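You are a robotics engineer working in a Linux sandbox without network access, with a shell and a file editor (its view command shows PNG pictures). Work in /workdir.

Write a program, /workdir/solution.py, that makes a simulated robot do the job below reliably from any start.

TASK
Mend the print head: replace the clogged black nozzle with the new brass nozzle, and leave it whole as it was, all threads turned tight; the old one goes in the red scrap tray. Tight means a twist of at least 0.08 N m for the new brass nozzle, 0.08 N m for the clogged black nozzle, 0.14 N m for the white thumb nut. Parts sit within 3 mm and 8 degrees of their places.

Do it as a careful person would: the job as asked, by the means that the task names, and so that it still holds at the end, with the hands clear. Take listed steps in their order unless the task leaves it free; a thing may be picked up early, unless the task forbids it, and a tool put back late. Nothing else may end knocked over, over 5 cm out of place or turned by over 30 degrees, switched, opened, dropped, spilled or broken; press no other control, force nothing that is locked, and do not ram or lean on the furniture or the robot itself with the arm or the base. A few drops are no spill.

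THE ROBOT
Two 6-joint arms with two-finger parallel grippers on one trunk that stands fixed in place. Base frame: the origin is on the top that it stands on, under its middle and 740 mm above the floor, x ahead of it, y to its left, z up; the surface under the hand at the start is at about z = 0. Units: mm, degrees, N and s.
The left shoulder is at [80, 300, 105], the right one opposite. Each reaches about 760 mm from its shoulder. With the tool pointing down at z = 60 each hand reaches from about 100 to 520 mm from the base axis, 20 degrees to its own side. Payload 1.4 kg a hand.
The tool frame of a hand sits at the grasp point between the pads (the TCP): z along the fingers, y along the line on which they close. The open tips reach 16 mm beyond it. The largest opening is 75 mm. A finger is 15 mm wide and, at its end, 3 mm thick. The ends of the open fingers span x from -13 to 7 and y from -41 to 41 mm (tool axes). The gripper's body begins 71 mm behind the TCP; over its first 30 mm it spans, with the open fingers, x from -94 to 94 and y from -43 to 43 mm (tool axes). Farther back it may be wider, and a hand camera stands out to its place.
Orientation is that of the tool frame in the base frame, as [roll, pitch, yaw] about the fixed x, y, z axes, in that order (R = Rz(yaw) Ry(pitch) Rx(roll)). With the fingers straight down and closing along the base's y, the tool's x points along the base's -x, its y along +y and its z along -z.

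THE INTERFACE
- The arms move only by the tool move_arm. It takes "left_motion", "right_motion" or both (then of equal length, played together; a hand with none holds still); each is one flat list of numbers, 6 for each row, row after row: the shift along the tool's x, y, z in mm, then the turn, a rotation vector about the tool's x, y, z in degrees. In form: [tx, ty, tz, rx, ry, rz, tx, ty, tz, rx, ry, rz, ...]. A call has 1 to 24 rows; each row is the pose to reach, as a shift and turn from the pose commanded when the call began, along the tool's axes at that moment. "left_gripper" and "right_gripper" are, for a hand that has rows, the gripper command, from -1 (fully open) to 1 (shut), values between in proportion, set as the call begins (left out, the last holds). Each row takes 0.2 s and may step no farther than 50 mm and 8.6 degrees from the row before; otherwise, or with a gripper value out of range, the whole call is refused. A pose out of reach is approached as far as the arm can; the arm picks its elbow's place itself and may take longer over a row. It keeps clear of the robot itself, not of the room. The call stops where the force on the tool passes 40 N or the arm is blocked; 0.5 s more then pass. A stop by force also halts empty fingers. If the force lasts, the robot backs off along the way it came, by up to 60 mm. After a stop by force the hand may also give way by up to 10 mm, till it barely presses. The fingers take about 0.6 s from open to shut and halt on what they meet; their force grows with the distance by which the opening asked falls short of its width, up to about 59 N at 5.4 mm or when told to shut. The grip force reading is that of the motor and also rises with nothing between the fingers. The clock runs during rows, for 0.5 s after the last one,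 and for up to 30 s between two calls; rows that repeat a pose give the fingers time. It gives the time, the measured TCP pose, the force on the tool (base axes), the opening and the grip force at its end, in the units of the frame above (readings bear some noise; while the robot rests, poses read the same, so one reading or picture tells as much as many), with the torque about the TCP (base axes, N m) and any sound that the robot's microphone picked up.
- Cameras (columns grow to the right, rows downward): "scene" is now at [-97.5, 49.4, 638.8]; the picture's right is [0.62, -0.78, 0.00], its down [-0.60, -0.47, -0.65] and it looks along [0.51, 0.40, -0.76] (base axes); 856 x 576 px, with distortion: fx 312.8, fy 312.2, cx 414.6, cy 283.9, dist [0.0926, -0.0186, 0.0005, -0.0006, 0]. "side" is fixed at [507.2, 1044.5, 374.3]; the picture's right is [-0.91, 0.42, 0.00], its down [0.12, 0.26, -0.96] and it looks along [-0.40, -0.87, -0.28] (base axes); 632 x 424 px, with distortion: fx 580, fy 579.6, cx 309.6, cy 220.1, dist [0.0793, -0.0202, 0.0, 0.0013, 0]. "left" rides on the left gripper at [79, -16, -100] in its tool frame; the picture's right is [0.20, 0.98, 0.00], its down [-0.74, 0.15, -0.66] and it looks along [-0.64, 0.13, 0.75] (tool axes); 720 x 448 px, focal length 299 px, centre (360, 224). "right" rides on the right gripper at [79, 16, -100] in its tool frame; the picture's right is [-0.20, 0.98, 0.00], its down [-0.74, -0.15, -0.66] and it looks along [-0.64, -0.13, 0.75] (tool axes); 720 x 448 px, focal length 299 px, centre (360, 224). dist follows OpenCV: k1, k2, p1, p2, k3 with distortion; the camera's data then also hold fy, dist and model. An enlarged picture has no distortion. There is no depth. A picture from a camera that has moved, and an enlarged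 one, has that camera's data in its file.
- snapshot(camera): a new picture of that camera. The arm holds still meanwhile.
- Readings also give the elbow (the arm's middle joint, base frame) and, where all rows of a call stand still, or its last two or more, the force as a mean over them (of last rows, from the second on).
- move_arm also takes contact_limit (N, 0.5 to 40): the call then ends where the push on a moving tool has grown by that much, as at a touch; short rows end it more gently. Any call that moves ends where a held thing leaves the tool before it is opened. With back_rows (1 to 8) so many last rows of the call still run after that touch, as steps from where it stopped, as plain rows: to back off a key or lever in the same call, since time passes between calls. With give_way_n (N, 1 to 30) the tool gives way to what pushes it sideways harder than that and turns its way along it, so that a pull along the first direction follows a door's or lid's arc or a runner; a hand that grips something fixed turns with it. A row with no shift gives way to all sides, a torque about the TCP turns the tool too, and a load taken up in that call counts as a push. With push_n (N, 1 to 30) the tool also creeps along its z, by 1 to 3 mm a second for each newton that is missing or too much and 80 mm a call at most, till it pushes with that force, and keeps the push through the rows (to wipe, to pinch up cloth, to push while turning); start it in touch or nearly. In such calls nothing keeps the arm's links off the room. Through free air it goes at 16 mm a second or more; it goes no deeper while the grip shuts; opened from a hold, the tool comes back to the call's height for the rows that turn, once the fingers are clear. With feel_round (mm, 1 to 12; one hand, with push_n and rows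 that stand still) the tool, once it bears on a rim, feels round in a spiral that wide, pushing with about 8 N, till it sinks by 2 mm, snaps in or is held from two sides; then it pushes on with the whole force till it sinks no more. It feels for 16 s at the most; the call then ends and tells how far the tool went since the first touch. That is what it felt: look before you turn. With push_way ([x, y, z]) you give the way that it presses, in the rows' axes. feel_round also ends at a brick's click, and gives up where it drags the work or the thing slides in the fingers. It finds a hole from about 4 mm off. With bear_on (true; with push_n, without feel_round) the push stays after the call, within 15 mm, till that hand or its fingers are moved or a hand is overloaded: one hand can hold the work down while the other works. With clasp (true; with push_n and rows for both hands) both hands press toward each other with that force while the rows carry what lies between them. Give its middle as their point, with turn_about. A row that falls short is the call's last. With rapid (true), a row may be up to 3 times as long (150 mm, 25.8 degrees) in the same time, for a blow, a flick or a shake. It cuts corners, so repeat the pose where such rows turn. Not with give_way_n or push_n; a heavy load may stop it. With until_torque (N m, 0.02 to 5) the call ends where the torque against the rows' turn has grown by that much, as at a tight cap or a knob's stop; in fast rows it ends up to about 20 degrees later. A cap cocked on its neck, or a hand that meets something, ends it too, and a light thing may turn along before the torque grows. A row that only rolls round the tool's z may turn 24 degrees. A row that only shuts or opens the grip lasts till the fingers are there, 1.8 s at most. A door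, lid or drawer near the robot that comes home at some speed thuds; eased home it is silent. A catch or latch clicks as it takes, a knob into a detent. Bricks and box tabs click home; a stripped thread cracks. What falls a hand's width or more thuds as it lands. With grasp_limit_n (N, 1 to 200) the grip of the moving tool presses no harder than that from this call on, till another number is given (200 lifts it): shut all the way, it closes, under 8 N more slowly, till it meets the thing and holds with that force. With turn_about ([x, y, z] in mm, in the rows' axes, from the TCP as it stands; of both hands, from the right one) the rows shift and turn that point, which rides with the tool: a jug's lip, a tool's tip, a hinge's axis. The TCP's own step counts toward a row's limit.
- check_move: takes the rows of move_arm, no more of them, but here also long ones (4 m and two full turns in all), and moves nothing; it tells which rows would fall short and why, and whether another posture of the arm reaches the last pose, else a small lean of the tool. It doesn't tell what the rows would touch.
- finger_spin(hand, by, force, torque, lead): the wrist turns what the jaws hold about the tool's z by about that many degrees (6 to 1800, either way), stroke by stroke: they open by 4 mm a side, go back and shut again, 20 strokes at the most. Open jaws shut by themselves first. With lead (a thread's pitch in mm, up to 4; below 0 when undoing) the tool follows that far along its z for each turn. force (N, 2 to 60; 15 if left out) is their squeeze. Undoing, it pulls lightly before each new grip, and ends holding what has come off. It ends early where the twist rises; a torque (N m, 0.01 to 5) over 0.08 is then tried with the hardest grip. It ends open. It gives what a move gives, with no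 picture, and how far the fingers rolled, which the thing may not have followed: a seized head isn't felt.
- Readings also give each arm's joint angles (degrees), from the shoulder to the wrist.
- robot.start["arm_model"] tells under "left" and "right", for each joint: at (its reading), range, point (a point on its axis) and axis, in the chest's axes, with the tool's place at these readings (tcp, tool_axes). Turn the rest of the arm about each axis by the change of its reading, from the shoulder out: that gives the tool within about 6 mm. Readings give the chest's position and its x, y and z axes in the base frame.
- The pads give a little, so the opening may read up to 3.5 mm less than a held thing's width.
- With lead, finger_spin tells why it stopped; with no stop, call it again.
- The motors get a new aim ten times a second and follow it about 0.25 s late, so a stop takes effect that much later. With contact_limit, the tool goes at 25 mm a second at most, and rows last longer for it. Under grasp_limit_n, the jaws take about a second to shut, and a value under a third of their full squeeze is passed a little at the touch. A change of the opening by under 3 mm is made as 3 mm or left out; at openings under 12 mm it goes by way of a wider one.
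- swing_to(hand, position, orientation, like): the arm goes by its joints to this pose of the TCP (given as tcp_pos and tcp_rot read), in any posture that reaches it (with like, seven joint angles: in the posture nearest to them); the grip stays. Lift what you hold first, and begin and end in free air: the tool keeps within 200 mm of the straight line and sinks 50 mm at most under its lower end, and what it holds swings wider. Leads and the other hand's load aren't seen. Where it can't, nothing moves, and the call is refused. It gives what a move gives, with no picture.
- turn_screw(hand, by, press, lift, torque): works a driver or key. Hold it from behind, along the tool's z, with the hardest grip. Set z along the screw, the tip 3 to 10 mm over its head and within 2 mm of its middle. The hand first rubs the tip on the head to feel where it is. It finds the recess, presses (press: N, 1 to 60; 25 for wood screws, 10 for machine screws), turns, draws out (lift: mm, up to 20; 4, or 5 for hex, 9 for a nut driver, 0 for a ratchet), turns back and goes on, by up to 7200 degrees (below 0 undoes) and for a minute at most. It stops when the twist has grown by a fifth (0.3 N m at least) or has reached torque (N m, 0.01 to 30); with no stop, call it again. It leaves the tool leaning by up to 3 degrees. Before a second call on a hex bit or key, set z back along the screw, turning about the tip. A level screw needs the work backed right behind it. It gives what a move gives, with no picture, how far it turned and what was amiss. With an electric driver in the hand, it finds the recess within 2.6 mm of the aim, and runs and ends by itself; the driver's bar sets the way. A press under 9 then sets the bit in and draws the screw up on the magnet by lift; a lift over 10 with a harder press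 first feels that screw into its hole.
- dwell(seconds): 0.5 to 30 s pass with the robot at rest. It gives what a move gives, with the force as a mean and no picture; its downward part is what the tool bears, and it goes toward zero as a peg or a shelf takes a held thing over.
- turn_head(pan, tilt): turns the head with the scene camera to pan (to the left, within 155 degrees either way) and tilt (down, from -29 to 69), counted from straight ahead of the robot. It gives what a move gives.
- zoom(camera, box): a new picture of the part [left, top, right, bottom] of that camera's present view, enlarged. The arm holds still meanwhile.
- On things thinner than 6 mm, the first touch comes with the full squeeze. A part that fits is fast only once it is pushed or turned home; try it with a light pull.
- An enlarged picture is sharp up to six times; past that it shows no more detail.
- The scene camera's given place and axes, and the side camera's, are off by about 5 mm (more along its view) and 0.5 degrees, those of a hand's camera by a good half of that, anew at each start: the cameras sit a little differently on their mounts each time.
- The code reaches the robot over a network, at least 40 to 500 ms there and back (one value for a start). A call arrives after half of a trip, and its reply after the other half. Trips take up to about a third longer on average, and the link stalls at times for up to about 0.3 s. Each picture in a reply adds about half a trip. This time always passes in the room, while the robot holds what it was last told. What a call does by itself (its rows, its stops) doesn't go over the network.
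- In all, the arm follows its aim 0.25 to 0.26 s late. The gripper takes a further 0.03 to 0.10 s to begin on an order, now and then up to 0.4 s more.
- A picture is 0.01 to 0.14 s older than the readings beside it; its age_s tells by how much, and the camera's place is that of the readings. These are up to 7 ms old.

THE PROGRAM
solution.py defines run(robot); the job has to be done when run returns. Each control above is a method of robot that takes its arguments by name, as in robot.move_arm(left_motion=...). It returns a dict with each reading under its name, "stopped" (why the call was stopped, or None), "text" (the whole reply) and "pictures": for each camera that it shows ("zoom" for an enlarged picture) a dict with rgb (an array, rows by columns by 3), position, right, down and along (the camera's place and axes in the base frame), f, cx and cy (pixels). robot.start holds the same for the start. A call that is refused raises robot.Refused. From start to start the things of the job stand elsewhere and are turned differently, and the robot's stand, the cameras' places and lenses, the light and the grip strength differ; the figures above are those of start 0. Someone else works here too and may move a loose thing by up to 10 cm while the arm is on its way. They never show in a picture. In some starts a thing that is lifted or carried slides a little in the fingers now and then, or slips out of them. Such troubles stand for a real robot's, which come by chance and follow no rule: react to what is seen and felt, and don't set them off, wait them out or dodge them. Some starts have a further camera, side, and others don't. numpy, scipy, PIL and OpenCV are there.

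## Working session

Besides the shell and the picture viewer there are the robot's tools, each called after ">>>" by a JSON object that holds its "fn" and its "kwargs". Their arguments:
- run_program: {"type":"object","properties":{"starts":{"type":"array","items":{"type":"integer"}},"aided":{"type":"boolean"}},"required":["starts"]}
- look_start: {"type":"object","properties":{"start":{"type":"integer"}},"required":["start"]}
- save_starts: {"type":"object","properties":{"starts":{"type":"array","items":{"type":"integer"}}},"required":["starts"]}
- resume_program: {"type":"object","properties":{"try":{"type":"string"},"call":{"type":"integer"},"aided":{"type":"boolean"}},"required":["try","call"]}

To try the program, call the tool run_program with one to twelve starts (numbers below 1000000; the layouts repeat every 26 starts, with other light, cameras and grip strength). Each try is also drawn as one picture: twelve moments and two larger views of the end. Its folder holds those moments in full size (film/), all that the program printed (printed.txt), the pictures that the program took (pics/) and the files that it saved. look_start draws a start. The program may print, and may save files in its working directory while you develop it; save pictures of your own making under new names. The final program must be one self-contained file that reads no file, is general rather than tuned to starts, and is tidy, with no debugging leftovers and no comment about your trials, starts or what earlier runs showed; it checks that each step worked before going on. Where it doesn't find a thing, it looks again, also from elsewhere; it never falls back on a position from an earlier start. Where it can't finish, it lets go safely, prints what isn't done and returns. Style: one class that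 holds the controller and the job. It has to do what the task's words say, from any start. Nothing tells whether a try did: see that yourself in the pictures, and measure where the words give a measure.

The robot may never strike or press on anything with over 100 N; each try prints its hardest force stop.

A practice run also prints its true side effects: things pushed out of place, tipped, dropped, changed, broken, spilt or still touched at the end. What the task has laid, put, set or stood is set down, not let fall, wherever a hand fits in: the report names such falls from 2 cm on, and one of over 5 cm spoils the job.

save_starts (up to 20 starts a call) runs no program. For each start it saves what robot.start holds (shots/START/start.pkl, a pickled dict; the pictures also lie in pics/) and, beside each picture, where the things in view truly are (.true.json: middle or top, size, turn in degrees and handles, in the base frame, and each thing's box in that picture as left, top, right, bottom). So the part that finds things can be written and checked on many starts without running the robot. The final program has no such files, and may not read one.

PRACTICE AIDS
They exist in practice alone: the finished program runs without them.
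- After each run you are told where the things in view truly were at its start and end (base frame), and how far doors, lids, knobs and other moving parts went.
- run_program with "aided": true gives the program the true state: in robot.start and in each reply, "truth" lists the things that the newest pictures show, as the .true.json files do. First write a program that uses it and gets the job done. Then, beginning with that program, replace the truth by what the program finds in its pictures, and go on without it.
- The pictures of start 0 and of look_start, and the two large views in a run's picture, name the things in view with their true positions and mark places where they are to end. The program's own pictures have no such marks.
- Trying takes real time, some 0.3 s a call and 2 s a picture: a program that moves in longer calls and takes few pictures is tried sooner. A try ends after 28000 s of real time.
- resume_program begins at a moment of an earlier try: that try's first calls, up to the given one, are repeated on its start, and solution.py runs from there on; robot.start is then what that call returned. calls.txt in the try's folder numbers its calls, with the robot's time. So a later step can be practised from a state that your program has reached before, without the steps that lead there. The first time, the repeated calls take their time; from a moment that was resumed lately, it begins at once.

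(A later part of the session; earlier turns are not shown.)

```bash
cd /workdir; cat src/e_core.py
```

```text
# ---------------------------------------------------------------- the parts of the job

# colour, area: the patch that a thing makes in a picture. mass: its centre of gravity.
# lies: the ways in which it can rest, as (tilt, roll), the way to set it down first.
NOZZLE_LIES = (90, 0), (0, 0), (60, 0), (123, 0)
THINGS = {
    "thumb nut": Bag(shape=NUT, round=True, colour=WHITE, area=450, mass=(0, 0, -0.7),
                     lies=((0, 0), (90, 0), (180, 0), (40, 0), (140, 0))),
    "fan duct": Bag(shape=DUCT, round=False, colour=ORANGE, area=1400, mass=(-13, 0, 1.7),
                    lies=((-13.5, 0), (180, 0), (2.9, 90), (2.9, -90), (90, 0))),
    "heater sock": Bag(shape=SOCK, round=True, colour=BLUE, area=800, mass=(0, 0, -4),
                       lies=((0, 0), (90, 0), (180, 0))),
    "old nozzle": Bag(shape=OLD_NOZZLE, round=True, colour=SOOT, area=300, mass=(0, 0, 0.3), lies=NOZZLE_LIES),
    "new nozzle": Bag(shape=NEW_NOZZLE, round=True, colour=BRASS, area=300, mass=(0, 0, 0.3), lies=NOZZLE_LIES),
    "tray": Bag(shape=TRAY, round=False, colour=RED, area=8500, lies=((0, 0),)),
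    "stand": Bag(shape=STAND, round=False, colour=GREEN, area=2400, lies=((0, 0),)),
    "leaflet": Bag(shape=LEAFLET)}
SHAPES = {name: thing.shape for name, thing in THINGS.items()}
CORNERS = {name: np.vstack([s.points for s in shape]) for name, shape in SHAPES.items()}

# seat: where a part belongs on the head. width, depth: how it is gripped. length: its size along its axis.
# stems: thinner ends that can be gripped. slant: how far from its axis the hand may point to put it on.
# clear, mouth, inside, entry: heights over the seat at which it is just free, meets its close fit,
# is safely entered, and is as deep as it drops. tight: the twist that its thread needs.
NOZZLE = Bag(seat=pose(85 * UP), width=18, depth=13, length=33, stems=((1, 7.8), (-1, 6)), slant=59,
             clear=11, mouth=11, inside=7.5, entry=3.5, tight=0.08)
PARTS = {
    "thumb nut": Bag(seat=pose(STUD + 106.5 * UP), width=22, depth=9.5, length=13, stems=(), slant=42,
                     clear=9, mouth=9, inside=8, entry=5.5, tight=0.14),
    "fan duct": Bag(seat=pose(STUD + 90 * UP), width=34, depth=9, length=16, stems=(), slant=42,
                    clear=25, mouth=25, inside=3, entry=0, tight=None),
    "heater sock": Bag(seat=pose(85 * UP), width=28, depth=8, length=27, stems=(), slant=42,
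                       clear=36, mouth=24, inside=8, entry=2, tight=None),
    "old nozzle": NOZZLE, "new nozzle": NOZZLE}
PITCH, ROLL, HOVER, TRAVEL, SQUEEZE = 1.0, 105 * DEG, 25.0, 62.0, 30.0

# Parts of the estimate: the joints' constant errors, their play, the hand camera's seat, the print head.
BIAS, PLAY, MOUNT, PLACE = slice(0, 6), slice(6, 12), slice(12, 18), slice(18, 24)
PLAY_SIZE = np.array([0.15, 0.12, 0.12, 0.3, 0.3, 0.4]) * DEG
LAG = np.array([0.1, 0.12, 0.15, 0.4, 0.5, 0.6]) * DEG


def lying(name, axes):
    """The pose of a thing that touches the table with these axes, and has its middle over the origin."""
    points = CORNERS[name] @ axes.T
    middle = np.zeros(3) if THINGS[name].round else (points.min(0) + points.max(0)) / 2
    return pose((-middle[0], -middle[1], -points[:, 2].min()), axes)


def resting(name, tilt, roll=0):
    return lying(name, turn([0, tilt * DEG, 0]) @ turn([roll * DEG, 0, 0]))


def topple(name, ups):
    """For a part let go with each of these of its directions up: the direction that ends up, and how far it sinks."""
    points = CORNERS[name] - THINGS[name].mass
    before = (ups @ points.T).min(1)
    for _ in range(70):
        lowest = points[(ups @ points.T).argmin(1)]
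        ups = unit(ups + 0.025 * unit(lowest - ups * (lowest * ups).sum(1, keepdims=True)))
    return ups, np.maximum((ups @ points.T).min(1) - before, 0)


class Mishap(Exception):
    """A step did not work."""


class PrintHeadMender:
    def __init__(self, robot):
        self.robot = robot
        self.start = robot.start
        self.reading = robot.start
        self.random = np.random.default_rng(0)
        self.fitted = {"old nozzle": 0.0, "heater sock": 0.0, "fan duct": 0.0, "thumb nut": 0.0}
        self.loose, self.littered, self.shunned = {}, [], []
        self.hand = self.held = self.in_hand = self.gripped = None
        self.held_width = 0.0
        self.troubles = (Mishap, robot.Refused, np.linalg.LinAlgError)

    # ------------------------------------------------------------ readings and the estimate

    def choose_hand(self, head):
        self.hand, other = ("left", "right") if head[1, 3] > 0 else ("right", "left")
        self.arm, idle = arm_model(self.start, self.hand), arm_model(self.start, other)
        self.idle = np.vstack([arm_balls(idle, links(idle, idle.zero)), (*carry(idle.tool, (-10, 0, -70)), 105)])
        self.lens = self.start["pictures"][self.hand]
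        self.mount_read = inverse(self.read_pose(self.start)) @ camera_pose(self.lens)
        self.head_guess = head
        self.state = np.zeros(24)
        self.cov = np.diag(np.r_[np.array([1.2, 1.2, 1.2, 2.5, 2.5, 2.5]) * DEG, PLAY_SIZE,
                                 [2.6] * 3, [0.4 * DEG] * 3, 7, 7, 0.3, 0.1 * DEG, 0.1 * DEG, 3 * DEG] ** 2)
        self.q = self.arm.zero
        self.note_pose(self.read_pose(self.reading))
        self.aim, self.aim_doubt, self.touching = self.q, 0.5, False

    def read(self, name):
        return np.array(self.reading[f"{self.hand}_{name}"])

    def read_pose(self, reply):
        axes = Rotation.from_euler("xyz", reply[f"{self.hand}_tcp_rot"], degrees=True).as_matrix()
        return pose(reply[f"{self.hand}_tcp_pos"], axes)

    def note_pose(self, tool):
        """Takes a pose as the motors read it; the further a joint went, the less its error is known."""
        angles = self.read("joint angles")[JOINTS] * self.arm.signs * DEG
        q = joints_for(self.arm, tool, angles)
        q = angles if q is None else q
        travel = np.abs(q - self.q)
        keep = np.ones(24)
        keep[PLAY] = np.exp(-0.1 - travel / (2 * DEG))
        self.state *= keep
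        self.cov *= np.outer(keep, keep)
        self.cov[PLAY, PLAY] += np.diag(PLAY_SIZE ** 2 * (1 - keep[PLAY] ** 2))
        self.cov[BIAS, BIAS] += np.diag((0.3 * DEG) ** 2 * travel * [0.2, 1, 1, 1, 0.5, 0.2])
        self.q = q

    def call(self, control, **arguments):
        reply = getattr(self.robot, control)(**arguments)
        if "left_tcp_pos" in reply and self.hand:
            self.reading = reply
            self.note_pose(self.read_pose(reply))
        return reply

    def error(self):
        return self.state[BIAS] + self.state[PLAY]

    def tool(self, state=None):
        state = self.state if state is None else state
        return forward(self.arm, self.q + state[BIAS] + state[PLAY])

    def mount(self, state=None):
        return nudge(self.mount_read, (self.state if state is None else state)[MOUNT])

    def eye(self, state=None):
        return self.tool(state) @ self.mount(state)

    def head(self, state=None):
        return nudge(self.head_guess, (self.state if state is None else state)[PLACE])

    def seat(self, name, height=0.0):
        return shifted(self.head() @ PARTS[name].seat, UP * height)

    def where(self, name):
        if name == self.held:
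            return self.tool() @ self.in_hand
        return self.seat(name, self.fitted[name]) if name in self.fitted else self.loose[name]

    def head_solids(self, but=None):
        return HEAD + [moved(s, shifted(PARTS[name].seat, UP * height))
                       for name, height in self.fitted.items() if name != but for s in SHAPES[name]]

    def things(self, but=None):
        """What stands on the table, as (solids, pose)."""
        return [(self.head_solids(but), self.head())] + [(SHAPES[n], T) for n, T in self.loose.items() if n != but]

    # ------------------------------------------------------------ looking with the hand camera

    def zoom(self, camera, lens, X, margin):
        """An enlarged picture of a camera that takes in the points X, given in its frame."""
        size = np.array(lens["rgb"].shape[1::-1])
        uv = np.clip(pixels(lens, X), 0, size)
        half = (np.ptp(uv, axis=0) / 2 + margin * lens["f"] / max(X[:, 2].mean(), 50)) / size
        half = np.clip(half.max(), 0.09, 0.49) * size
        middle = np.clip((uv.min(0) + uv.max(0)) / 2, half, size - half)
        corners = [int(v) for v in np.r_[middle - half, middle + half]]
        return self.call("zoom", camera=camera, box=corners)["pictures"]["zoom"]

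    def snapshot(self, camera):
        return self.call("snapshot", camera=camera)["pictures"][camera]

    def picture(self, points, margin=10.0):
        picture = self.zoom(self.hand, self.lens, carry(inverse(self.eye()), np.atleast_2d(points)), margin)
        self.note_pose(camera_pose(picture) @ inverse(self.mount_read))
        return picture

    def in_view(self, but=None):
        """All that the hand camera may see, as (solids, pose in the camera)."""
        things = [(fingers(self.read("grip_width")), self.tool())] + self.things(but)[but == "head":]
        if self.held not in (None, but):
            things.append((SHAPES[self.held], self.where(self.held)))
        return [(solids, inverse(self.eye()) @ T) for solids, T in things]

    def measure(self, picture, solids, predict, own_cov, others, least=0.35):
        """Fits the solids near predict(state), their pose in the camera, and learns from a good fit."""
        guess = predict(self.state)
        H = np.stack([offset(guess, predict(self.state + 1e-5 * e)) / 1e-5 for e in np.eye(24)], 1)
        cov = H @ self.cov @ H.T + own_cov
        fit = track(picture, solids, guess, 2 * cov + spread(0.5, 0.3), others)
        fit.good = fit.score >= least
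        if fit.good:
            seen = refine(picture, solids, fit.pose, guess, cov, others, (3, 3))
            gain = np.linalg.inv(cov)
            miss = gain @ offset(guess, seen.pose)
            gain = gain - gain @ np.linalg.inv(gain + seen.info) @ gain
            self.state = self.state + self.cov @ H.T @ miss
            self.cov = self.cov - self.cov @ H.T @ gain @ H @ self.cov
            fit.pose = seen.pose
        return fit

    def see_fingers(self):
        opening = float(self.read("grip_width"))
        corners = [(0, y * (opening / 2 + 8), z) for y in (-1, 1) for z in (16, -22)]
        return self.measure(self.picture(carry(self.tool(), corners), 6), fingers(opening),
                            lambda state: inverse(self.mount(state)), spread(0.1, 0.1), ()).good

    def see_head(self):
        """Takes a picture of the print head and brings the estimate up to date; gives the picture."""
        corners = [(x, y, 30) for x in (-30, 60) for y in (-25, 25)] + [(-20, 0, 110), (55, 0, 115)]
        points = carry(self.head(), corners)
        picture = self.picture(np.vstack([points, self.tool()[:3, 3]]) if self.held else points, 14)
        fit = self.measure(picture, self.head_solids(), lambda state: inverse(self.eye(state)) @ self.head(state),
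                           spread(0.05, 0.05), self.in_view("head"))
        if not fit.good:
            self.cov[BIAS, BIAS] += np.eye(6) * (0.7 * DEG) ** 2
            raise Mishap("the print head is not seen where it should be")
        return picture

    def doubt(self, name, T, mm, degrees):
        """The covariance of a thing's pose T from deviations in the outer axes; a round thing's spin is left out."""
        cov = within(spread(mm, degrees), T)
        if THINGS[name].round:
            cov[5], cov[:, 5], cov[5, 5] = 0, 0, 1e-10
        return cov

    def see_fitted(self, name, doubt=2.0, least=0.25):
        """Measures how high a part on the print head stands over its seat; tells whether it is there."""
        picture, T = self.see_head(), self.where(name)
        fit = track(picture, SHAPES[name], inverse(self.eye()) @ T,
                    self.doubt(name, T, (0.3, 0.3, doubt), 1.0), self.in_view(name))
        self.note_fit(picture, fit)
        if fit.score >= least:
            self.fitted[name] = (self.eye() @ fit.pose - self.seat(name))[2, 3]
        return fit.score >= least

    def see_held(self, picture=None):
        """Measures how the part lies in the fingers, where it may have slid."""
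        name = self.held
        picture = picture or self.picture(self.where(name)[:3, 3], 45 if name == "fan duct" else 28)

        def fit_near(T, mm, degrees):
            return track(picture, SHAPES[name], inverse(self.mount()) @ T,
                         self.doubt(name, T, (mm, 0.4, mm), (1.5, degrees, 1.5)), self.in_view(name))

        fit, slid = fit_near(self.gripped, 2, 4), fit_near(self.in_hand, 4, 12)
        if slid.score > max(fit.score + 0.08, 0.35):
            fit, self.gripped = slid, self.mount() @ slid.pose
        self.note_fit(picture, fit)
        if fit.score < 0.2:
            raise Mishap(f"the {name} is not seen in the fingers")
        self.in_hand = self.mount() @ fit.pose

    def see_loose(self, name, mm=4.0, degrees=8.0):
        """Measures a thing that lies near where it was last seen; tells whether it is there, the same way round."""
        T, solids = self.loose[name], SHAPES[name]
        picture, others = self.picture(carry(T, CORNERS[name]), 14 + 2 * mm), self.in_view(name)
        fit = self.measure(picture, solids, lambda state: inverse(self.eye(state)) @ T,
                           self.doubt(name, T, (mm, mm, 0.5), (1, 1, degrees)), others)
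        if not fit.good:
            return False
        step = offset(T, self.eye() @ fit.pose).reshape(2, 3) @ T[:3, :3].T
        self.loose[name] = pose(T[:3, 3] + step[0] * [1, 1, 0], turn(step[1] * UP) @ T[:3, :3])
        return not THINGS[name].round or (merit(picture, solids, end_for_end(picture, solids, fit, others), others)
                                          < merit(picture, solids, fit, others) + 0.02)

    def see(self, name):
        if not (self.see_fitted(name) if name in self.fitted else self.see_loose(name)):
            raise Mishap(f"the {name} is no longer as it was")

    def note_fit(self, picture, fit):
        pass

    # ------------------------------------------------------------ keeping clear of things

    def room(self, opening=None, but=None, load=True):
        """A function that tells how far the arm and its load keep from all else at given joint angles."""
        fences = [s.fence @ inverse(T) for solids, T in self.things(but) + [(TRUNK, np.eye(4))] for s in solids]
        fences.append(np.array([[0, 0, 1.0, 0]]))
        planes, starts = np.vstack(fences), np.cumsum([0] + [len(f) for f in fences[:-1]])
        hand = hand_balls(self.read("grip_width") if opening is None else opening, self.mount()[:3, 3])
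        if self.held and load:
            points = carry(self.in_hand, np.vstack([s.points[::1 + len(s.points) // 24] for s in SHAPES[self.held]]))
            hand = np.vstack([hand, np.c_[points, np.zeros(len(points))]])

        def gap(q):
            frames = links(self.arm, q)
            limbs = arm_balls(self.arm, frames)
            balls = np.vstack([np.c_[carry(frames[-1] @ self.arm.tool, hand[:, :3]), hand[:, 3]], limbs[2:]])
            gaps = np.maximum.reduceat(balls[:, :3] @ planes[:, :3].T + planes[:, 3], starts, axis=1)
            return min((gaps - balls[:, 3:]).min(), ball_gap(balls, self.idle),
                       ball_gap(balls[:len(hand)], limbs[:7]) + 10)
        return gap

    def leeway(self, q):
        """How far the joints are from their limits, in degrees."""
        return -90 if q is None else ((self.arm.limits + self.error() - q) * [[-1], [1]]).min() / DEG

    def best(self, choices, gap, hover=0.0):
        """Of (cost, tool pose, ...) choices, the cheapest that the arm reaches with room to spare, or None.
        Postures like those in which the present step has gone wrong cost more."""
        rated = []
        for choice in sorted(choices, key=lambda choice: choice[0]):
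            if rated and choice[0] >= min(rating for rating, _ in rated):
                break
            low = posture(self.arm, choice[1])
            if self.leeway(low) > 3 and gap(low) > -0.5:
                high = joints_for(self.arm, lifted(choice[1], hover), low)
                if self.leeway(high) > 0 and gap(high) > 0:
                    spare = min(self.leeway(low), self.leeway(high) + 3)
                    doubt = sum(3 * np.exp(-((low - q) ** 2).sum() / (35 * DEG) ** 2) for q in self.shunned)
                    rated.append((choice[0] + 3 / (1 + gap(low)) + 8 / (1 + gap(high)) + 8 / spare + doubt, choice))
        return min(rated, key=lambda rating: rating[0])[1] if rated else None

    def route(self, goal):
        """Corners of a way in joint angles from here to goal that keeps clear of things."""
        here, gap = self.q + self.error(), self.room()
        ends = [(q, gap(q)) for q in (here, goal)]

        def length(a, b):
            return np.linalg.norm((b - a) * [350, 350, 350, 200, 200, 80])

        def is_free(corners):
            for a, b in zip(corners, corners[1:]):
                t = 0.0
                while t < 1:
                    q = a + t * (b - a)
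                    spare = gap(q) - min(18, *(g - 1.5 + 0.06 * length(q, end) for end, g in ends))
                    if spare < 0:
                        return False
                    t += (spare + 4) / max(length(a, b), 1)
            return True

        ways = [[here, goal]]
        for width in np.linspace(0.1, 0.6, 1500):
            shares = np.sort(self.random.random(self.random.integers(1, 3)))[:, None]
            swerve = width * self.random.normal(size=6) * [0.5, 1, 1, 0.7, 0.5, 0.5]
            corners = here + shares * (goal - here) + swerve + 0.4 * width * self.random.normal(size=(len(shares), 6))
            ways.append([here, *np.clip(corners, *(self.arm.limits + self.error() + [[0.02], [-0.02]])), goal])
        for way in sorted(ways, key=lambda way: sum(map(length, way, way[1:]))):
            if all(forward(self.arm, q)[2, 3] < 330 for q in way[1:-1]) and is_free(way):
                return [(length(a, b), a, b) for a, b in zip(way, way[1:])]
        raise Mishap("no free way for the arm is found")

    # ------------------------------------------------------------ moving

    def send(self, aims, grip=None, **options):
        """Gives the arm these joint aims, a row each; tells whether it went through without a stop."""
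        most, queue = np.array([48, 8.3 * DEG]) * (3 if options.get("rapid") else 1), []
        for a, b in zip([self.aim, *aims], aims):
            step = np.linalg.norm(offset(forward(self.arm, a), forward(self.arm, b)).reshape(2, 3), axis=1)
            queue += list(np.linspace(a, b, int((step / most).max()) + 2)[1:])
        if grip is not None:
            options[f"{self.hand}_gripper"] = float(np.clip(1 - grip / 37.5, -1, 1))
        for k in range(0, len(queue), 24):
            rows = [offset(forward(self.arm, self.aim), forward(self.arm, q)) for q in queue[k:k + 24]]
            options[f"{self.hand}_motion"] = [float(v) for row in rows for v in np.r_[row[:3], row[3:] / DEG]]
            reply = self.call("move_arm", **options)
            stopped, self.aim = reply["stopped"] or "would meet the robot" in reply["text"], queue[k:k + 24][-1]
            if stopped:
                self.aim, self.aim_doubt = self.q, 10.0
            slack = "left the tool" in str(stopped) and self.read("grasp_force") < 2.5
            if self.held and (slack or self.read("grip_width") < 0.58 * self.held_width):
                name = self.held
                self.loose[name], self.held = self.where(name), None
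                raise Mishap(f"the {name} slipped out of the fingers")
            if stopped:
                return False
        return True

    def follow(self, path, **options):
        """Takes the true joints along path, aiming ahead of each by what its friction holds back."""
        last, lead, aims = self.q, np.clip(self.aim - self.q, -LAG, LAG), []
        for q in np.array(path) - self.error():
            lead, last = np.clip(lead + 3 * (q - last), -LAG, LAG), q
            aims.append(q + lead)
        done = self.send(aims, **options)
        if done and not self.touching:
            share = self.aim_doubt / (self.aim_doubt + 1)
            self.aim = self.aim + share * (self.q + lead - self.aim)
            self.aim_doubt = (1 - share) * self.aim_doubt + 0.1
        return done

    def joints(self, target, near=None):
        """The true joint angles for a tool pose."""
        q = posture(self.arm, target) if near is None else joints_for(self.arm, target, near)
        if q is None:
            raise Mishap("a pose is out of the arm's reach")
        return q

    def go(self, target):
        """Travels to a tool pose, round whatever is in the way."""
        goal = np.clip(self.joints(target), *(self.arm.limits + self.error() + [[0.01], [-0.01]]))
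        path = []
        for length, a, b in self.route(goal):
            t = np.linspace(0, 1, int(max(length / 32, np.abs(b - a).max() / (6 * DEG))) + 4)[1:, None]
            path += list(a + (t - 0.1 * np.sin(2 * np.pi * t)) * (b - a))
        if not self.follow(path):
            raise Mishap("the arm was stopped on its way")

    def go_over(self, target, height):
        """Travels to a pose at least this high over target and, where there is room, too high to meet anything loose."""
        high = lifted(target, max(height, TRAVEL - target[2, 3]))
        self.go(high if self.best([(0, high)], self.room()) else lifted(target, height))

    def move(self, target, pace=25.0, turning=7.0, **options):
        """Takes the tool straight to target, in steps of pace mm and turning degrees at most."""
        here, a, b = self.tool(), self.q + self.error(), self.joints(target)
        swing = max(np.abs(b - a).max(), np.linalg.norm(offset(here, target)[3:]))
        n = int(np.ceil(max(np.linalg.norm(target[:3, 3] - here[:3, 3]) / pace, swing / (turning * DEG), 1)))
        return self.follow([self.joints(pose((here + t * (target - here))[:3, 3], forward(self.arm, q)[:3, :3]), q)
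                            for t in np.arange(1, n + 1) / n for q in [a + t * (b - a)]], **options)

    def aimed(self):
        return forward(self.arm, self.aim + self.error())

    def steer(self, poses, **options):
        """Aims the true tool at the poses, a row each, with no allowance for friction."""
        aims = [self.joints(T, self.aim + self.error()) - self.error() for T in poses]
        return self.send(list(np.clip(aims, *(self.arm.limits + [[0.005], [-0.005]]))), **options)

    def sink(self, depth, pace=1.5, up=UP, **options):
        """Lowers the aim in a straight line, or raises it."""
        start, n = self.aimed(), int(abs(depth) / pace) + 1
        return self.steer([shifted(start, -up * depth * k / n) for k in range(1, n + 1)], **options)

    def rise(self):
        """Lifts the hand well clear of what is under it."""
        start = self.tool()
        up, top = (lifted(start, 1) - start)[:3, 3], max(min(start[2, 3] + HOVER, 145), TRAVEL)
        for _ in range(2):
            if self.tool()[2, 3] < top - 10:
                self.sink((self.tool()[2, 3] - top) / up[2], 5, up)
        self.touching = False

    def arrive(self, goal, mm):
        """Makes up the small distance by which the tool misses goal()."""
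        for _ in range(3):
            if np.abs(goal() - self.tool())[:3, 3].max() > mm:
                self.move(goal())

    def line_up(self, goal, look, mm):
        """Comes down to goal() again and again, always the same way so that friction repeats itself,
        and takes out the error that look() shows."""
        for _ in range(6):
            aimed = goal() @ inverse(self.tool()) @ self.aimed()
            aside = unit(np.cross(UP, aimed[:3, 3] - self.arm.points[0]))
            self.steer([shifted(aimed, UP * h + aside * a) for h, a in
                        ((7, 1), (7, 2.5), (5.6, 2), (4.2, 1.2), (2.8, 0.4), (1.4, 0), (0, 0))])
            look()
            miss = (goal() - self.tool())[:3, 3]
            if np.linalg.norm(miss[:2]) < mm and abs(miss[2]) < 2 * mm:
                break

    def set_grip(self, opening, force=None):
        return self.send([self.aim], opening, **({} if force is None else {"grasp_limit_n": force}))
```

```bash
cd /workdir; cat src/f_find.py; cat dev/lib.py; cat dev/ed.py
```

```text
    # ------------------------------------------------------------ finding things

    def overviews(self):
        """Pictures of the table from the cameras as they stand, and then with the robot's head turned."""
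        for camera in sorted(self.start["pictures"], key=lambda camera: camera != "scene"):
            yield camera, self.snapshot(camera)
        for tilt, pan in product((60, 40), (0, 45, -45, 90, -90)):
            self.call("turn_head", pan=pan, tilt=tilt)
            yield "scene", self.snapshot("scene")

    def patches(self, name, view, eye, height):
        """Rays on which a picture shows a patch like the thing at that height within reach, the likeliest first."""
        rated = []
        for ray, size, match in blobs(view, THINGS[name].colour):
            ray = eye[:3, :3] @ ray
            distance = (eye[2, 3] - height) / max(-ray[2], 1e-3)
            if np.linalg.norm(eye[:2, 3] + distance * ray[:2] - [100, 0]) < 800:
                rated.append((abs(np.log(size * distance ** 2 / THINGS[name].area)) - 2 * min(match, 1), ray))
        return [ray for cost, ray in sorted(rated, key=lambda rating: rating[0]) if cost < 1]

    def find_head(self):
        """Finds the print head by its orange fan duct."""
        for camera, view in self.overviews():
            eye = camera_pose(view)
            for ray in self.patches("fan duct", view, eye, 95)[:5]:
                point = eye[:3, 3] + ray * (95 - eye[2, 3]) / ray[2]
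                picture = self.zoom(camera, view, carry(inverse(eye), [point, point * [1, 1, 0]]), 75)
                fit = recognise(picture, self.head_solids(), [[
                    (inverse(camera_pose(picture)) @ upright(point * [1, 1, 0], yaw) @ pose((-17, 0, 0)),
                     spread((10, 10, 6), (1, 1, 8))) for yaw in np.arange(0, 360, 15) * DEG]])
                self.note_fit(picture, fit)
                if fit.score > 0.55:
                    head = camera_pose(picture) @ fit.pose
                    return flattened(shifted(head, ray * head[2, 3] / -ray[2]))
        raise Mishap("the print head is not found")

    def see_leaflet(self, views):
        """Finds the leaflet in these pictures, or else in further ones."""
        balls = np.vstack([self.idle, robot_balls(self.arm, self.q, 75, self.mount()[:3, 3])])
        for _, view in self.overviews():
            views = views + [view]
            leaflet, evidence = find_leaflet(views, self.head(), balls)
            if evidence > 60:
                self.loose["leaflet"] = leaflet
                return

    def look_at(self, point, height, side=None):
        """Takes the hand to where its camera has the point in view, from the given side if it can."""
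        side = heading(self.tool()[:3, 0]) if side is None else side
        choices = []
        for yaw, lean in product(np.arange(0, 360, 15) * DEG, np.array([0, 12, 24, -15]) * DEG):
            T = pointing_down(point, yaw) @ pose(axes=turn([0, -lean, 0]))
            back = unit(T[:3, :3] @ self.mount()[:3, 3]) + 0.2 * UP
            choices.append((3 * angle_between(level(yaw), level(side)) + 4 * abs(lean),
                            shifted(T, back * (height - point[2]) / back[2])))
        gap = self.room()
        choice = self.best(choices, lambda q: gap(q) - 15)
        if choice:
            self.go(choice[1])
        return bool(choice)

    def calibrate(self):
        """Learns the errors of the arm and its camera by looking at the fingers and, from three sides, the print head."""
        self.set_grip(75)
        self.see_fingers()
        views = 0
        for side in np.array([0, 70, -70, 35, -35, 105, -105, 0]) * DEG:
            middle = carry(self.head(), (15, 0, 70))
            with suppress(*self.troubles):
                if self.look_at(middle, 155, heading(self.arm.points[0] - middle) + side):
                    self.see_head()
                    views += 1
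            if views == 3:
                return
        raise Mishap("the hand camera does not show the print head")

    def landing(self, eye, ray, height, but):
        """The point on a ray that lies this high over the table or over a top that stands on it."""
        low = pose(eye - height * UP)
        depth, normal, _ = first_hits([(solids, inverse(low) @ T) for solids, T in self.things(but)], ray[None])
        return eye + ray * (depth[0] if normal[0, 2] > 0.9 else low[2, 3] / -ray[2])

    def hints(self, name, view, eye):
        """Rays on which a picture may show a loose thing near the print head, and not high on the side of a known one."""
        rays = np.reshape(self.patches(name, view, eye, 12), (-1, 3))
        known = self.things() + [(fingers(self.read("grip_width")), self.tool())]
        depth, normal, _ = first_hits([(solids, shifted(T, -eye[:3, 3])) for solids, T in known], rays)
        near = (np.abs(carry(inverse(self.head()), eye[:3, 3] - rays * eye[2, 3] / rays[:, 2:]) - [0, 40, 0]) < (480, 290, 1)).all(1)
        return list(rays[near & ((eye[2, 3] + depth * rays[:, 2] < 30) | (normal[:, 2] > 0.9))])

    def guesses(self, name, lie, ray, wobble):
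        """Poses in which a thing may lie on a ray of the hand camera, leaning by about wobble degrees."""
        eye, thing, guesses = self.eye(), THINGS[name], []
        size, lean = np.sqrt(thing.area) / 6, 4 + wobble / 2
        for yaw in range(0, 360, 7 if wobble else 360 if thing.round and lie[0] % 180 == 0 else 20):
            axes = turn(self.random.normal(size=3) * wobble * DEG) @ turn(UP * yaw * DEG) @ resting(name, *lie)[:3, :3]
            rest = lying(name, axes)
            height = max(carry(rest, CORNERS[name])[:, 2].max() / 2, 12)
            T = shifted(rest, self.landing(eye[:3, 3], ray, height, name) - height * UP)
            guesses.append((inverse(eye) @ T, self.doubt(name, T, (size, size, 2), (lean, lean, 12))))
        return guesses

    def spot(self, name, last, wobble=0):
        """Searches the hand camera's view for a loose thing, however it lies; tells whether it is found."""
        eye = self.eye()
        rays = self.hints(name, self.snapshot(self.hand), eye)[:4]
        if last is not None and angle_between(last - eye[:3, 3], eye[:3, 2]) < 35 * DEG:
            rays.insert(1, unit(last * [1, 1, 0] + 12 * UP - eye[:3, 3]))
        for ray in rays:
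            picture = self.picture(self.landing(eye[:3, 3], ray, 12, name), 22 + 0.8 * np.sqrt(THINGS[name].area))
            kinds = [self.guesses(name, lie, ray, wobble) for lie in THINGS[name].lies]
            fit = recognise(picture, SHAPES[name], kinds, self.in_view(name), THINGS[name].round)
            self.note_fit(picture, fit)
            T = self.settled(name, eye @ fit.pose)
            if fit.score > (0.38 if self.in_tray(T) else 0.54):
                self.loose[name] = T
                return True
        return False

    def settled(self, name, T):
        """A pose seen by the hand camera, slid along the line of sight until the thing rests on something."""
        eye = self.eye()[:3, 3]
        for up in (resting(name, *lie)[2, :3] for lie in THINGS[name].lies):
            if angle_between(up, T[2, :3]) < 6 * DEG:
                T = T @ pose(axes=turn(np.cross(up, T[2, :3])))
        height = self.landing(T[:3, 3], -UP, 0, name)[2] + lying(name, T[:3, :3])[2, 3]
        return pose(eye + (T[:3, 3] - eye) * (height - eye[2]) / (T[2, 3] - eye[2]), T[:3, :3])

    def in_tray(self, T):
        return "tray" in self.loose and (np.abs(inverse(self.loose["tray"]) @ T)[:3, 3] < (52, 37, 28)).all()

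    def is_bare(self, point, radius):
        """Whether the hand camera sees plain table round the point."""
        across = np.arange(-radius, radius + 1, 2.0)
        grid = np.dstack(np.meshgrid(across, across, 0))
        picture = self.picture(point + grid[::len(across) - 1, ::len(across) - 1].reshape(-1, 3), 5)
        X = carry(inverse(self.eye()), point + grid)
        free = np.isinf(first_hits(self.in_view(), unit(X).reshape(-1, 3))[0]).reshape(X.shape[:2])
        free = (cv2.erode(free.astype(np.uint8), np.ones((7, 7))) > 0) & (np.linalg.norm(grid, axis=2) < radius)
        change = np.linalg.norm(np.concatenate(np.gradient(sample(tones(picture, 2), pixels(picture, X)), axis=(0, 1)), 2), axis=2)
        self.note_bare(picture, change[free])
        return (change[free] > 0.12).sum() < 12

    def note_bare(self, picture, change):
        pass

    def places_to_look(self, name, last):
        """Where a thing was last, where the robot's head sees its colour, and then the table all over."""
        if last is not None:
            yield last, None
        view = self.snapshot("scene")
        for ray in self.hints(name, view, camera_pose(view))[:2]:
            yield self.landing(np.array(view["position"]), ray, 10, name), None
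        for side in () if last is None else (90, -90, 0):
            yield last, heading(self.arm.points[0] - last) + side * DEG
        sweep = [(0, -70), (180, -60), (180, 90), (0, 90), (-200, 90), (-200, -60), (-330, 20), (330, 20)]
        for side, (x, y) in product((None, 90, -90), sweep):
            point = carry(self.head(), (x, y, 10))
            yield point, side and heading(self.arm.points[0] - point) + side * DEG

    def locate(self, name):
        """Finds a loose thing, looking from elsewhere if the hand camera does not show it from here."""
        before = self.loose.pop(name, None)
        last = None if before is None else before[:3, 3]
        if self.spot(name, last):
            return
        for point, side in self.places_to_look(name, last):
            with suppress(*self.troubles):
                if self.look_at(point, 140, side) and (self.spot(name, last) or point is last and self.spot(name, last, 15)):
                    return
        if before is not None:
            self.loose[name] = before
        raise Mishap(f"the {name} is not found")

    def survey(self):
        """Finds all that the job needs, and what the hand has to keep clear of."""
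        self.choose_hand(self.find_head())
        self.see_leaflet([self.start["pictures"][hand] for hand in ("left", "right")])
        self.calibrate()
        self.locate("new nozzle")
        with suppress(Mishap):
            self.locate("stand")
        self.locate("tray")
"dev access to the source parts + logging"
import glob,pickle,sys,os,time
import linecache
_src=''.join(open(_f).read() for _f in sorted(glob.glob('/workdir/src/*.py')))
linecache.cache['ALL']=(len(_src),None,_src.splitlines(True),'ALL')
exec(compile(_src,'ALL','exec'))
np.set_printoptions(precision=2,suppress=True,linewidth=200)
T00=time.time()
K=np.array([1,1,1,1/DEG,1/DEG,1/DEG])
def draw(p,fits):
    im=p['rgb'].copy()
    for f in fits:
        for u,g in zip(pixels(p,carry(f.pose,f.edges.points)),f.found):
            im[int(np.clip(u[1],0,im.shape[0]-1)),int(np.clip(u[0],0,im.shape[1]-1))]=(0,255,0) if g>.4 else (255,0,255)
    return im
class Dev(PrintHeadMender):
    def __init__(s,robot):
        s.n=0;s.ncall=0;s.truth={};s.log=open('log.txt','w',buffering=1)
        super().__init__(robot)
        for t in robot.start.get('truth',[]): s.truth[t['name']]=t
    def p(s,*a): print(*a,file=s.log)
    def call(s,control,**a):
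        r=super().call(control,**a);s.ncall+=1
        for t in r.get('truth',[]): s.truth[t['name']]=t
        if 'left_tcp_pos' in r and s.hand:
            T=inverse(s.head())@s.tool()
            ex=[l for l in r['text'].split('\n') if not l.startswith(('stops so far','clock','left_','right_','chest','head pan','left joints','right joints'))]
            m=a.get(s.hand+'_motion')
            s.p('#%d %.0fs/%.0f'%(s.ncall,r['clock'],time.time()-T00),control,'%dr'%(len(m)//6) if m else '',{k.replace(s.hand+'_',''):(round(v,2) if isinstance(v,float) else v) for k,v in a.items() if 'motion' not in k and k!='hand'} or '',
              '-> p',T[:3,3].round(1),'z',(T[:2,2]/DEG).round(1),'j6 %.0f'%(s.q[5]/DEG),'F',s.read('force'),'Tz',s.read('torque')[2],'w',s.read('grip_width'),s.read('grasp_force'),*ex)
        return r
    def save(s,p,fits=(),tag=''):
        q={k:v for k,v in p.items() if isinstance(k,str)}
        if s.hand: q.update(eye=s.eye(),tool=s.tool(),head=s.head(),mount=s.mount(),width=float(s.read('grip_width')),hand=s.hand,in_hand=s.in_hand,held=s.held,fitted=dict(s.fitted),q=s.q)
        q.update(tag=tag,fits=list(fits),truth=dict(s.truth));pickle.dump(q,open('p%03d.pkl'%s.n,'wb'));s.n+=1
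    def measure(s,picture,solids,predict,own_cov,others,least=.35):
        g=predict(s.state);f=super().measure(picture,solids,predict,own_cov,others,least);tag=sys._getframe(1).f_code.co_name
        s.p('  pic',s.n,tag,'score %.2f n %d'%(f.score,len(f.found)),'surprise',(offset(g,f.pose)*K).round(1));s.save(picture,[f],tag);return f
    def shot(s,points,margin=10,tag=''):
        p=s.picture(np.atleast_2d(points),margin);s.p('  pic',s.n,tag);s.save(p,tag=tag);return p
    def side(s,at,half=45,tag='side',cam='side'):
        p=s.start['pictures'][cam];Hh,W=p['rgb'].shape[:2];u=pixels(p,carry(inverse(camera_pose(p)),[at]))[0]
        k=min(half*p['f']/np.linalg.norm(np.array(at)-p['position']),Hh/2-1);kw=k*W/Hh;u=np.clip(u,[kw,k],[W-kw,Hh-k])
        p=s.call('zoom',camera=cam,box=[int(u[0]-kw),int(u[1]-k),int(u[0]+kw),int(u[1]+k)])['pictures']['zoom'];s.p('  pic',s.n,tag);s.save(p,tag=tag)
    def tr(s,name):
        t=s.truth.get(name);s.p('  TRUTH',name,t and (t['centre'],t['yaw'],t['tilt'],t['foot_top_z']))
    def checkpoint(s,tag):
        d={k:v for k,v in vars(s).items() if k not in('robot','log')};pickle.dump(d,open('ck_%s.pkl'%tag,'wb'));s.p('CHECKPOINT',tag,'call',s.ncall)
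    def restore(s,run,tag):
        d=pickle.load(open(glob.glob('/workdir/runs/%s/ck_%s.pkl'%(run,tag))[0],'rb'));vars(s).update(d);s.n=0
        if isinstance(s.fitted,list):
            N={'nut':'thumb nut','duct':'fan duct','sock':'heater sock'};s.fitted={N.get(k,k):0.0 for k in s.fitted}
            h,st,cv,q,aim,rd=s.head_guess,s.state,s.cov,s.q,s.aim,s.reading;s.choose_hand(h);s.state,s.cov,s.q,s.aim=st,cv,q,aim
    def note_fit(s,picture,f):
        tag=sys._getframe(1).f_code.co_name
        if not s.hand: s.p('  pic',s.n,tag,'score %.2f n %d'%(f.score,len(f.found)));return s.save(picture,[f],tag)
        s.p('  pic',s.n,tag,'score %.2f n %d'%(f.score,len(f.found)),*(('moved',(offset(s.gripped,s.mount()@f.pose)*K).round(1),'rel',(offset(s.seat(s.held),s.eye()@f.pose)*K)[:5].round(1)) if tag=='see_held' else ('at',carry(inverse(s.head()),(s.eye()@f.pose)[:3,3]).round(1))));s.save(picture,[f],tag)
    def note_bare(s,picture,c):
        s.p('  pic',s.n,'bare n',len(c),'top',np.sort(c)[::-1][[0,min(11,len(c)-1)]].round(3) if len(c) else '');s.save(picture,tag='bare')
    def true_pose(s,name):
        t=s.truth[TN[name]];c=np.array(t['centre']);y=t['yaw']*DEG
        if name in('tray','stand','leaflet'): return upright(c*[1,1,0],y)
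        if name=='fan duct': return upright(c*[1,1,0]+25*level(y),y)@PARTS[name].rest
        R=turn(UP*(y+NY))@turn([0,t['tilt']*DEG,0])
        if t['tilt']<10: return upright(c*[1,1,0],0)@PARTS[name].rest
        return pose(c-.5*R[:,2],R)
    def compare(s,n):
        import truth as TR
        T=TR.truth(n%26);H=TR.head_true(n%26);out=['head',(offset(H,s.head())*K)[[0,1,5]].round(1)]
        for k,P in s.loose.items():
            t=T.get(TN[k])
            if t is None: out+=[k,'?'];continue
            a=carry(inverse(s.head()),P[:3,3])-carry(inverse(H),t['centre']);ax=P[:3,2] if 'nozzle' in k else P[:3,0];per=360 if 'nozzle' in k else 180
            out+=[k,a[:2+('nozzle' in k)].round().astype(int),'y%d'%(((heading(ax)-heading(s.head()[:3,0])+heading(H[:3,0]))/DEG-t['yaw']+per/2)%per-per/2)]+(['t%d'%(np.arccos(P[2,2])/DEG-t['tilt'])] if 'nozzle' in k else [])
        s.p('COMPARE',*out);return out
    def cheat(s,n):
        import truth as TR
        s.truth={**TR.truth(n%26),**s.truth}
        for k in ('tray','stand','leaflet','new nozzle'):
            if TN[k] in s.truth: s.loose[k]=s.true_pose(k)
NY=0
TN={'tray':'red scrap tray','stand':'nozzle stand','leaflet':'print head leaflet','new nozzle':'new brass nozzle','old nozzle':'clogged black nozzle','thumb nut':'white thumb nut','fan duct':'fan duct','heater sock':'heater sock'}
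def _wrap(name):
    f=getattr(PrintHeadMender,name)
    def g(s,*a,**k):
        s.p('>>',name,*[x if isinstance(x,str) else round(float(x),2) for x in a if isinstance(x,(str,float,int))])
        if name in CK: s.checkpoint('%s_%d'%(name,s.ncall))
        try: return f(s,*a,**k)
        except Exception as e:
            if name in('remove','install','recover','discard'): s.p('!!',name,repr(e))
            raise
    g.__name__=name;setattr(Dev,name,g)
CK=('remove','install','put_on','tighten','park','scrap')
for _n in CK+('discard','unscrew','set_down','pick_up','lay_out','stroke','spot','locate','recover','press_home','take_off','fetch','withdraw','look_at'):
    if hasattr(PrintHeadMender,_n): _wrap(_n)
def sub(f,a,b,n=1):
    import glob
    f=glob.glob('/workdir/src/%s*'%f)[0];s=open(f).read();assert s.count(a)>=1,(f,a);assert n==0 or s.count(a)==1,('many',f,a)
    open(f,'w').write(s.replace(a,b))
def cut(f,a,b,new):
    "replace from a up to (not including) b"
    import glob
    f=glob.glob('/workdir/src/%s*'%f)[0];s=open(f).read();i=s.index(a);j=s.index(b,i+1) if b else len(s)
    open(f,'w').write(s[:i]+new+s[j:])
```

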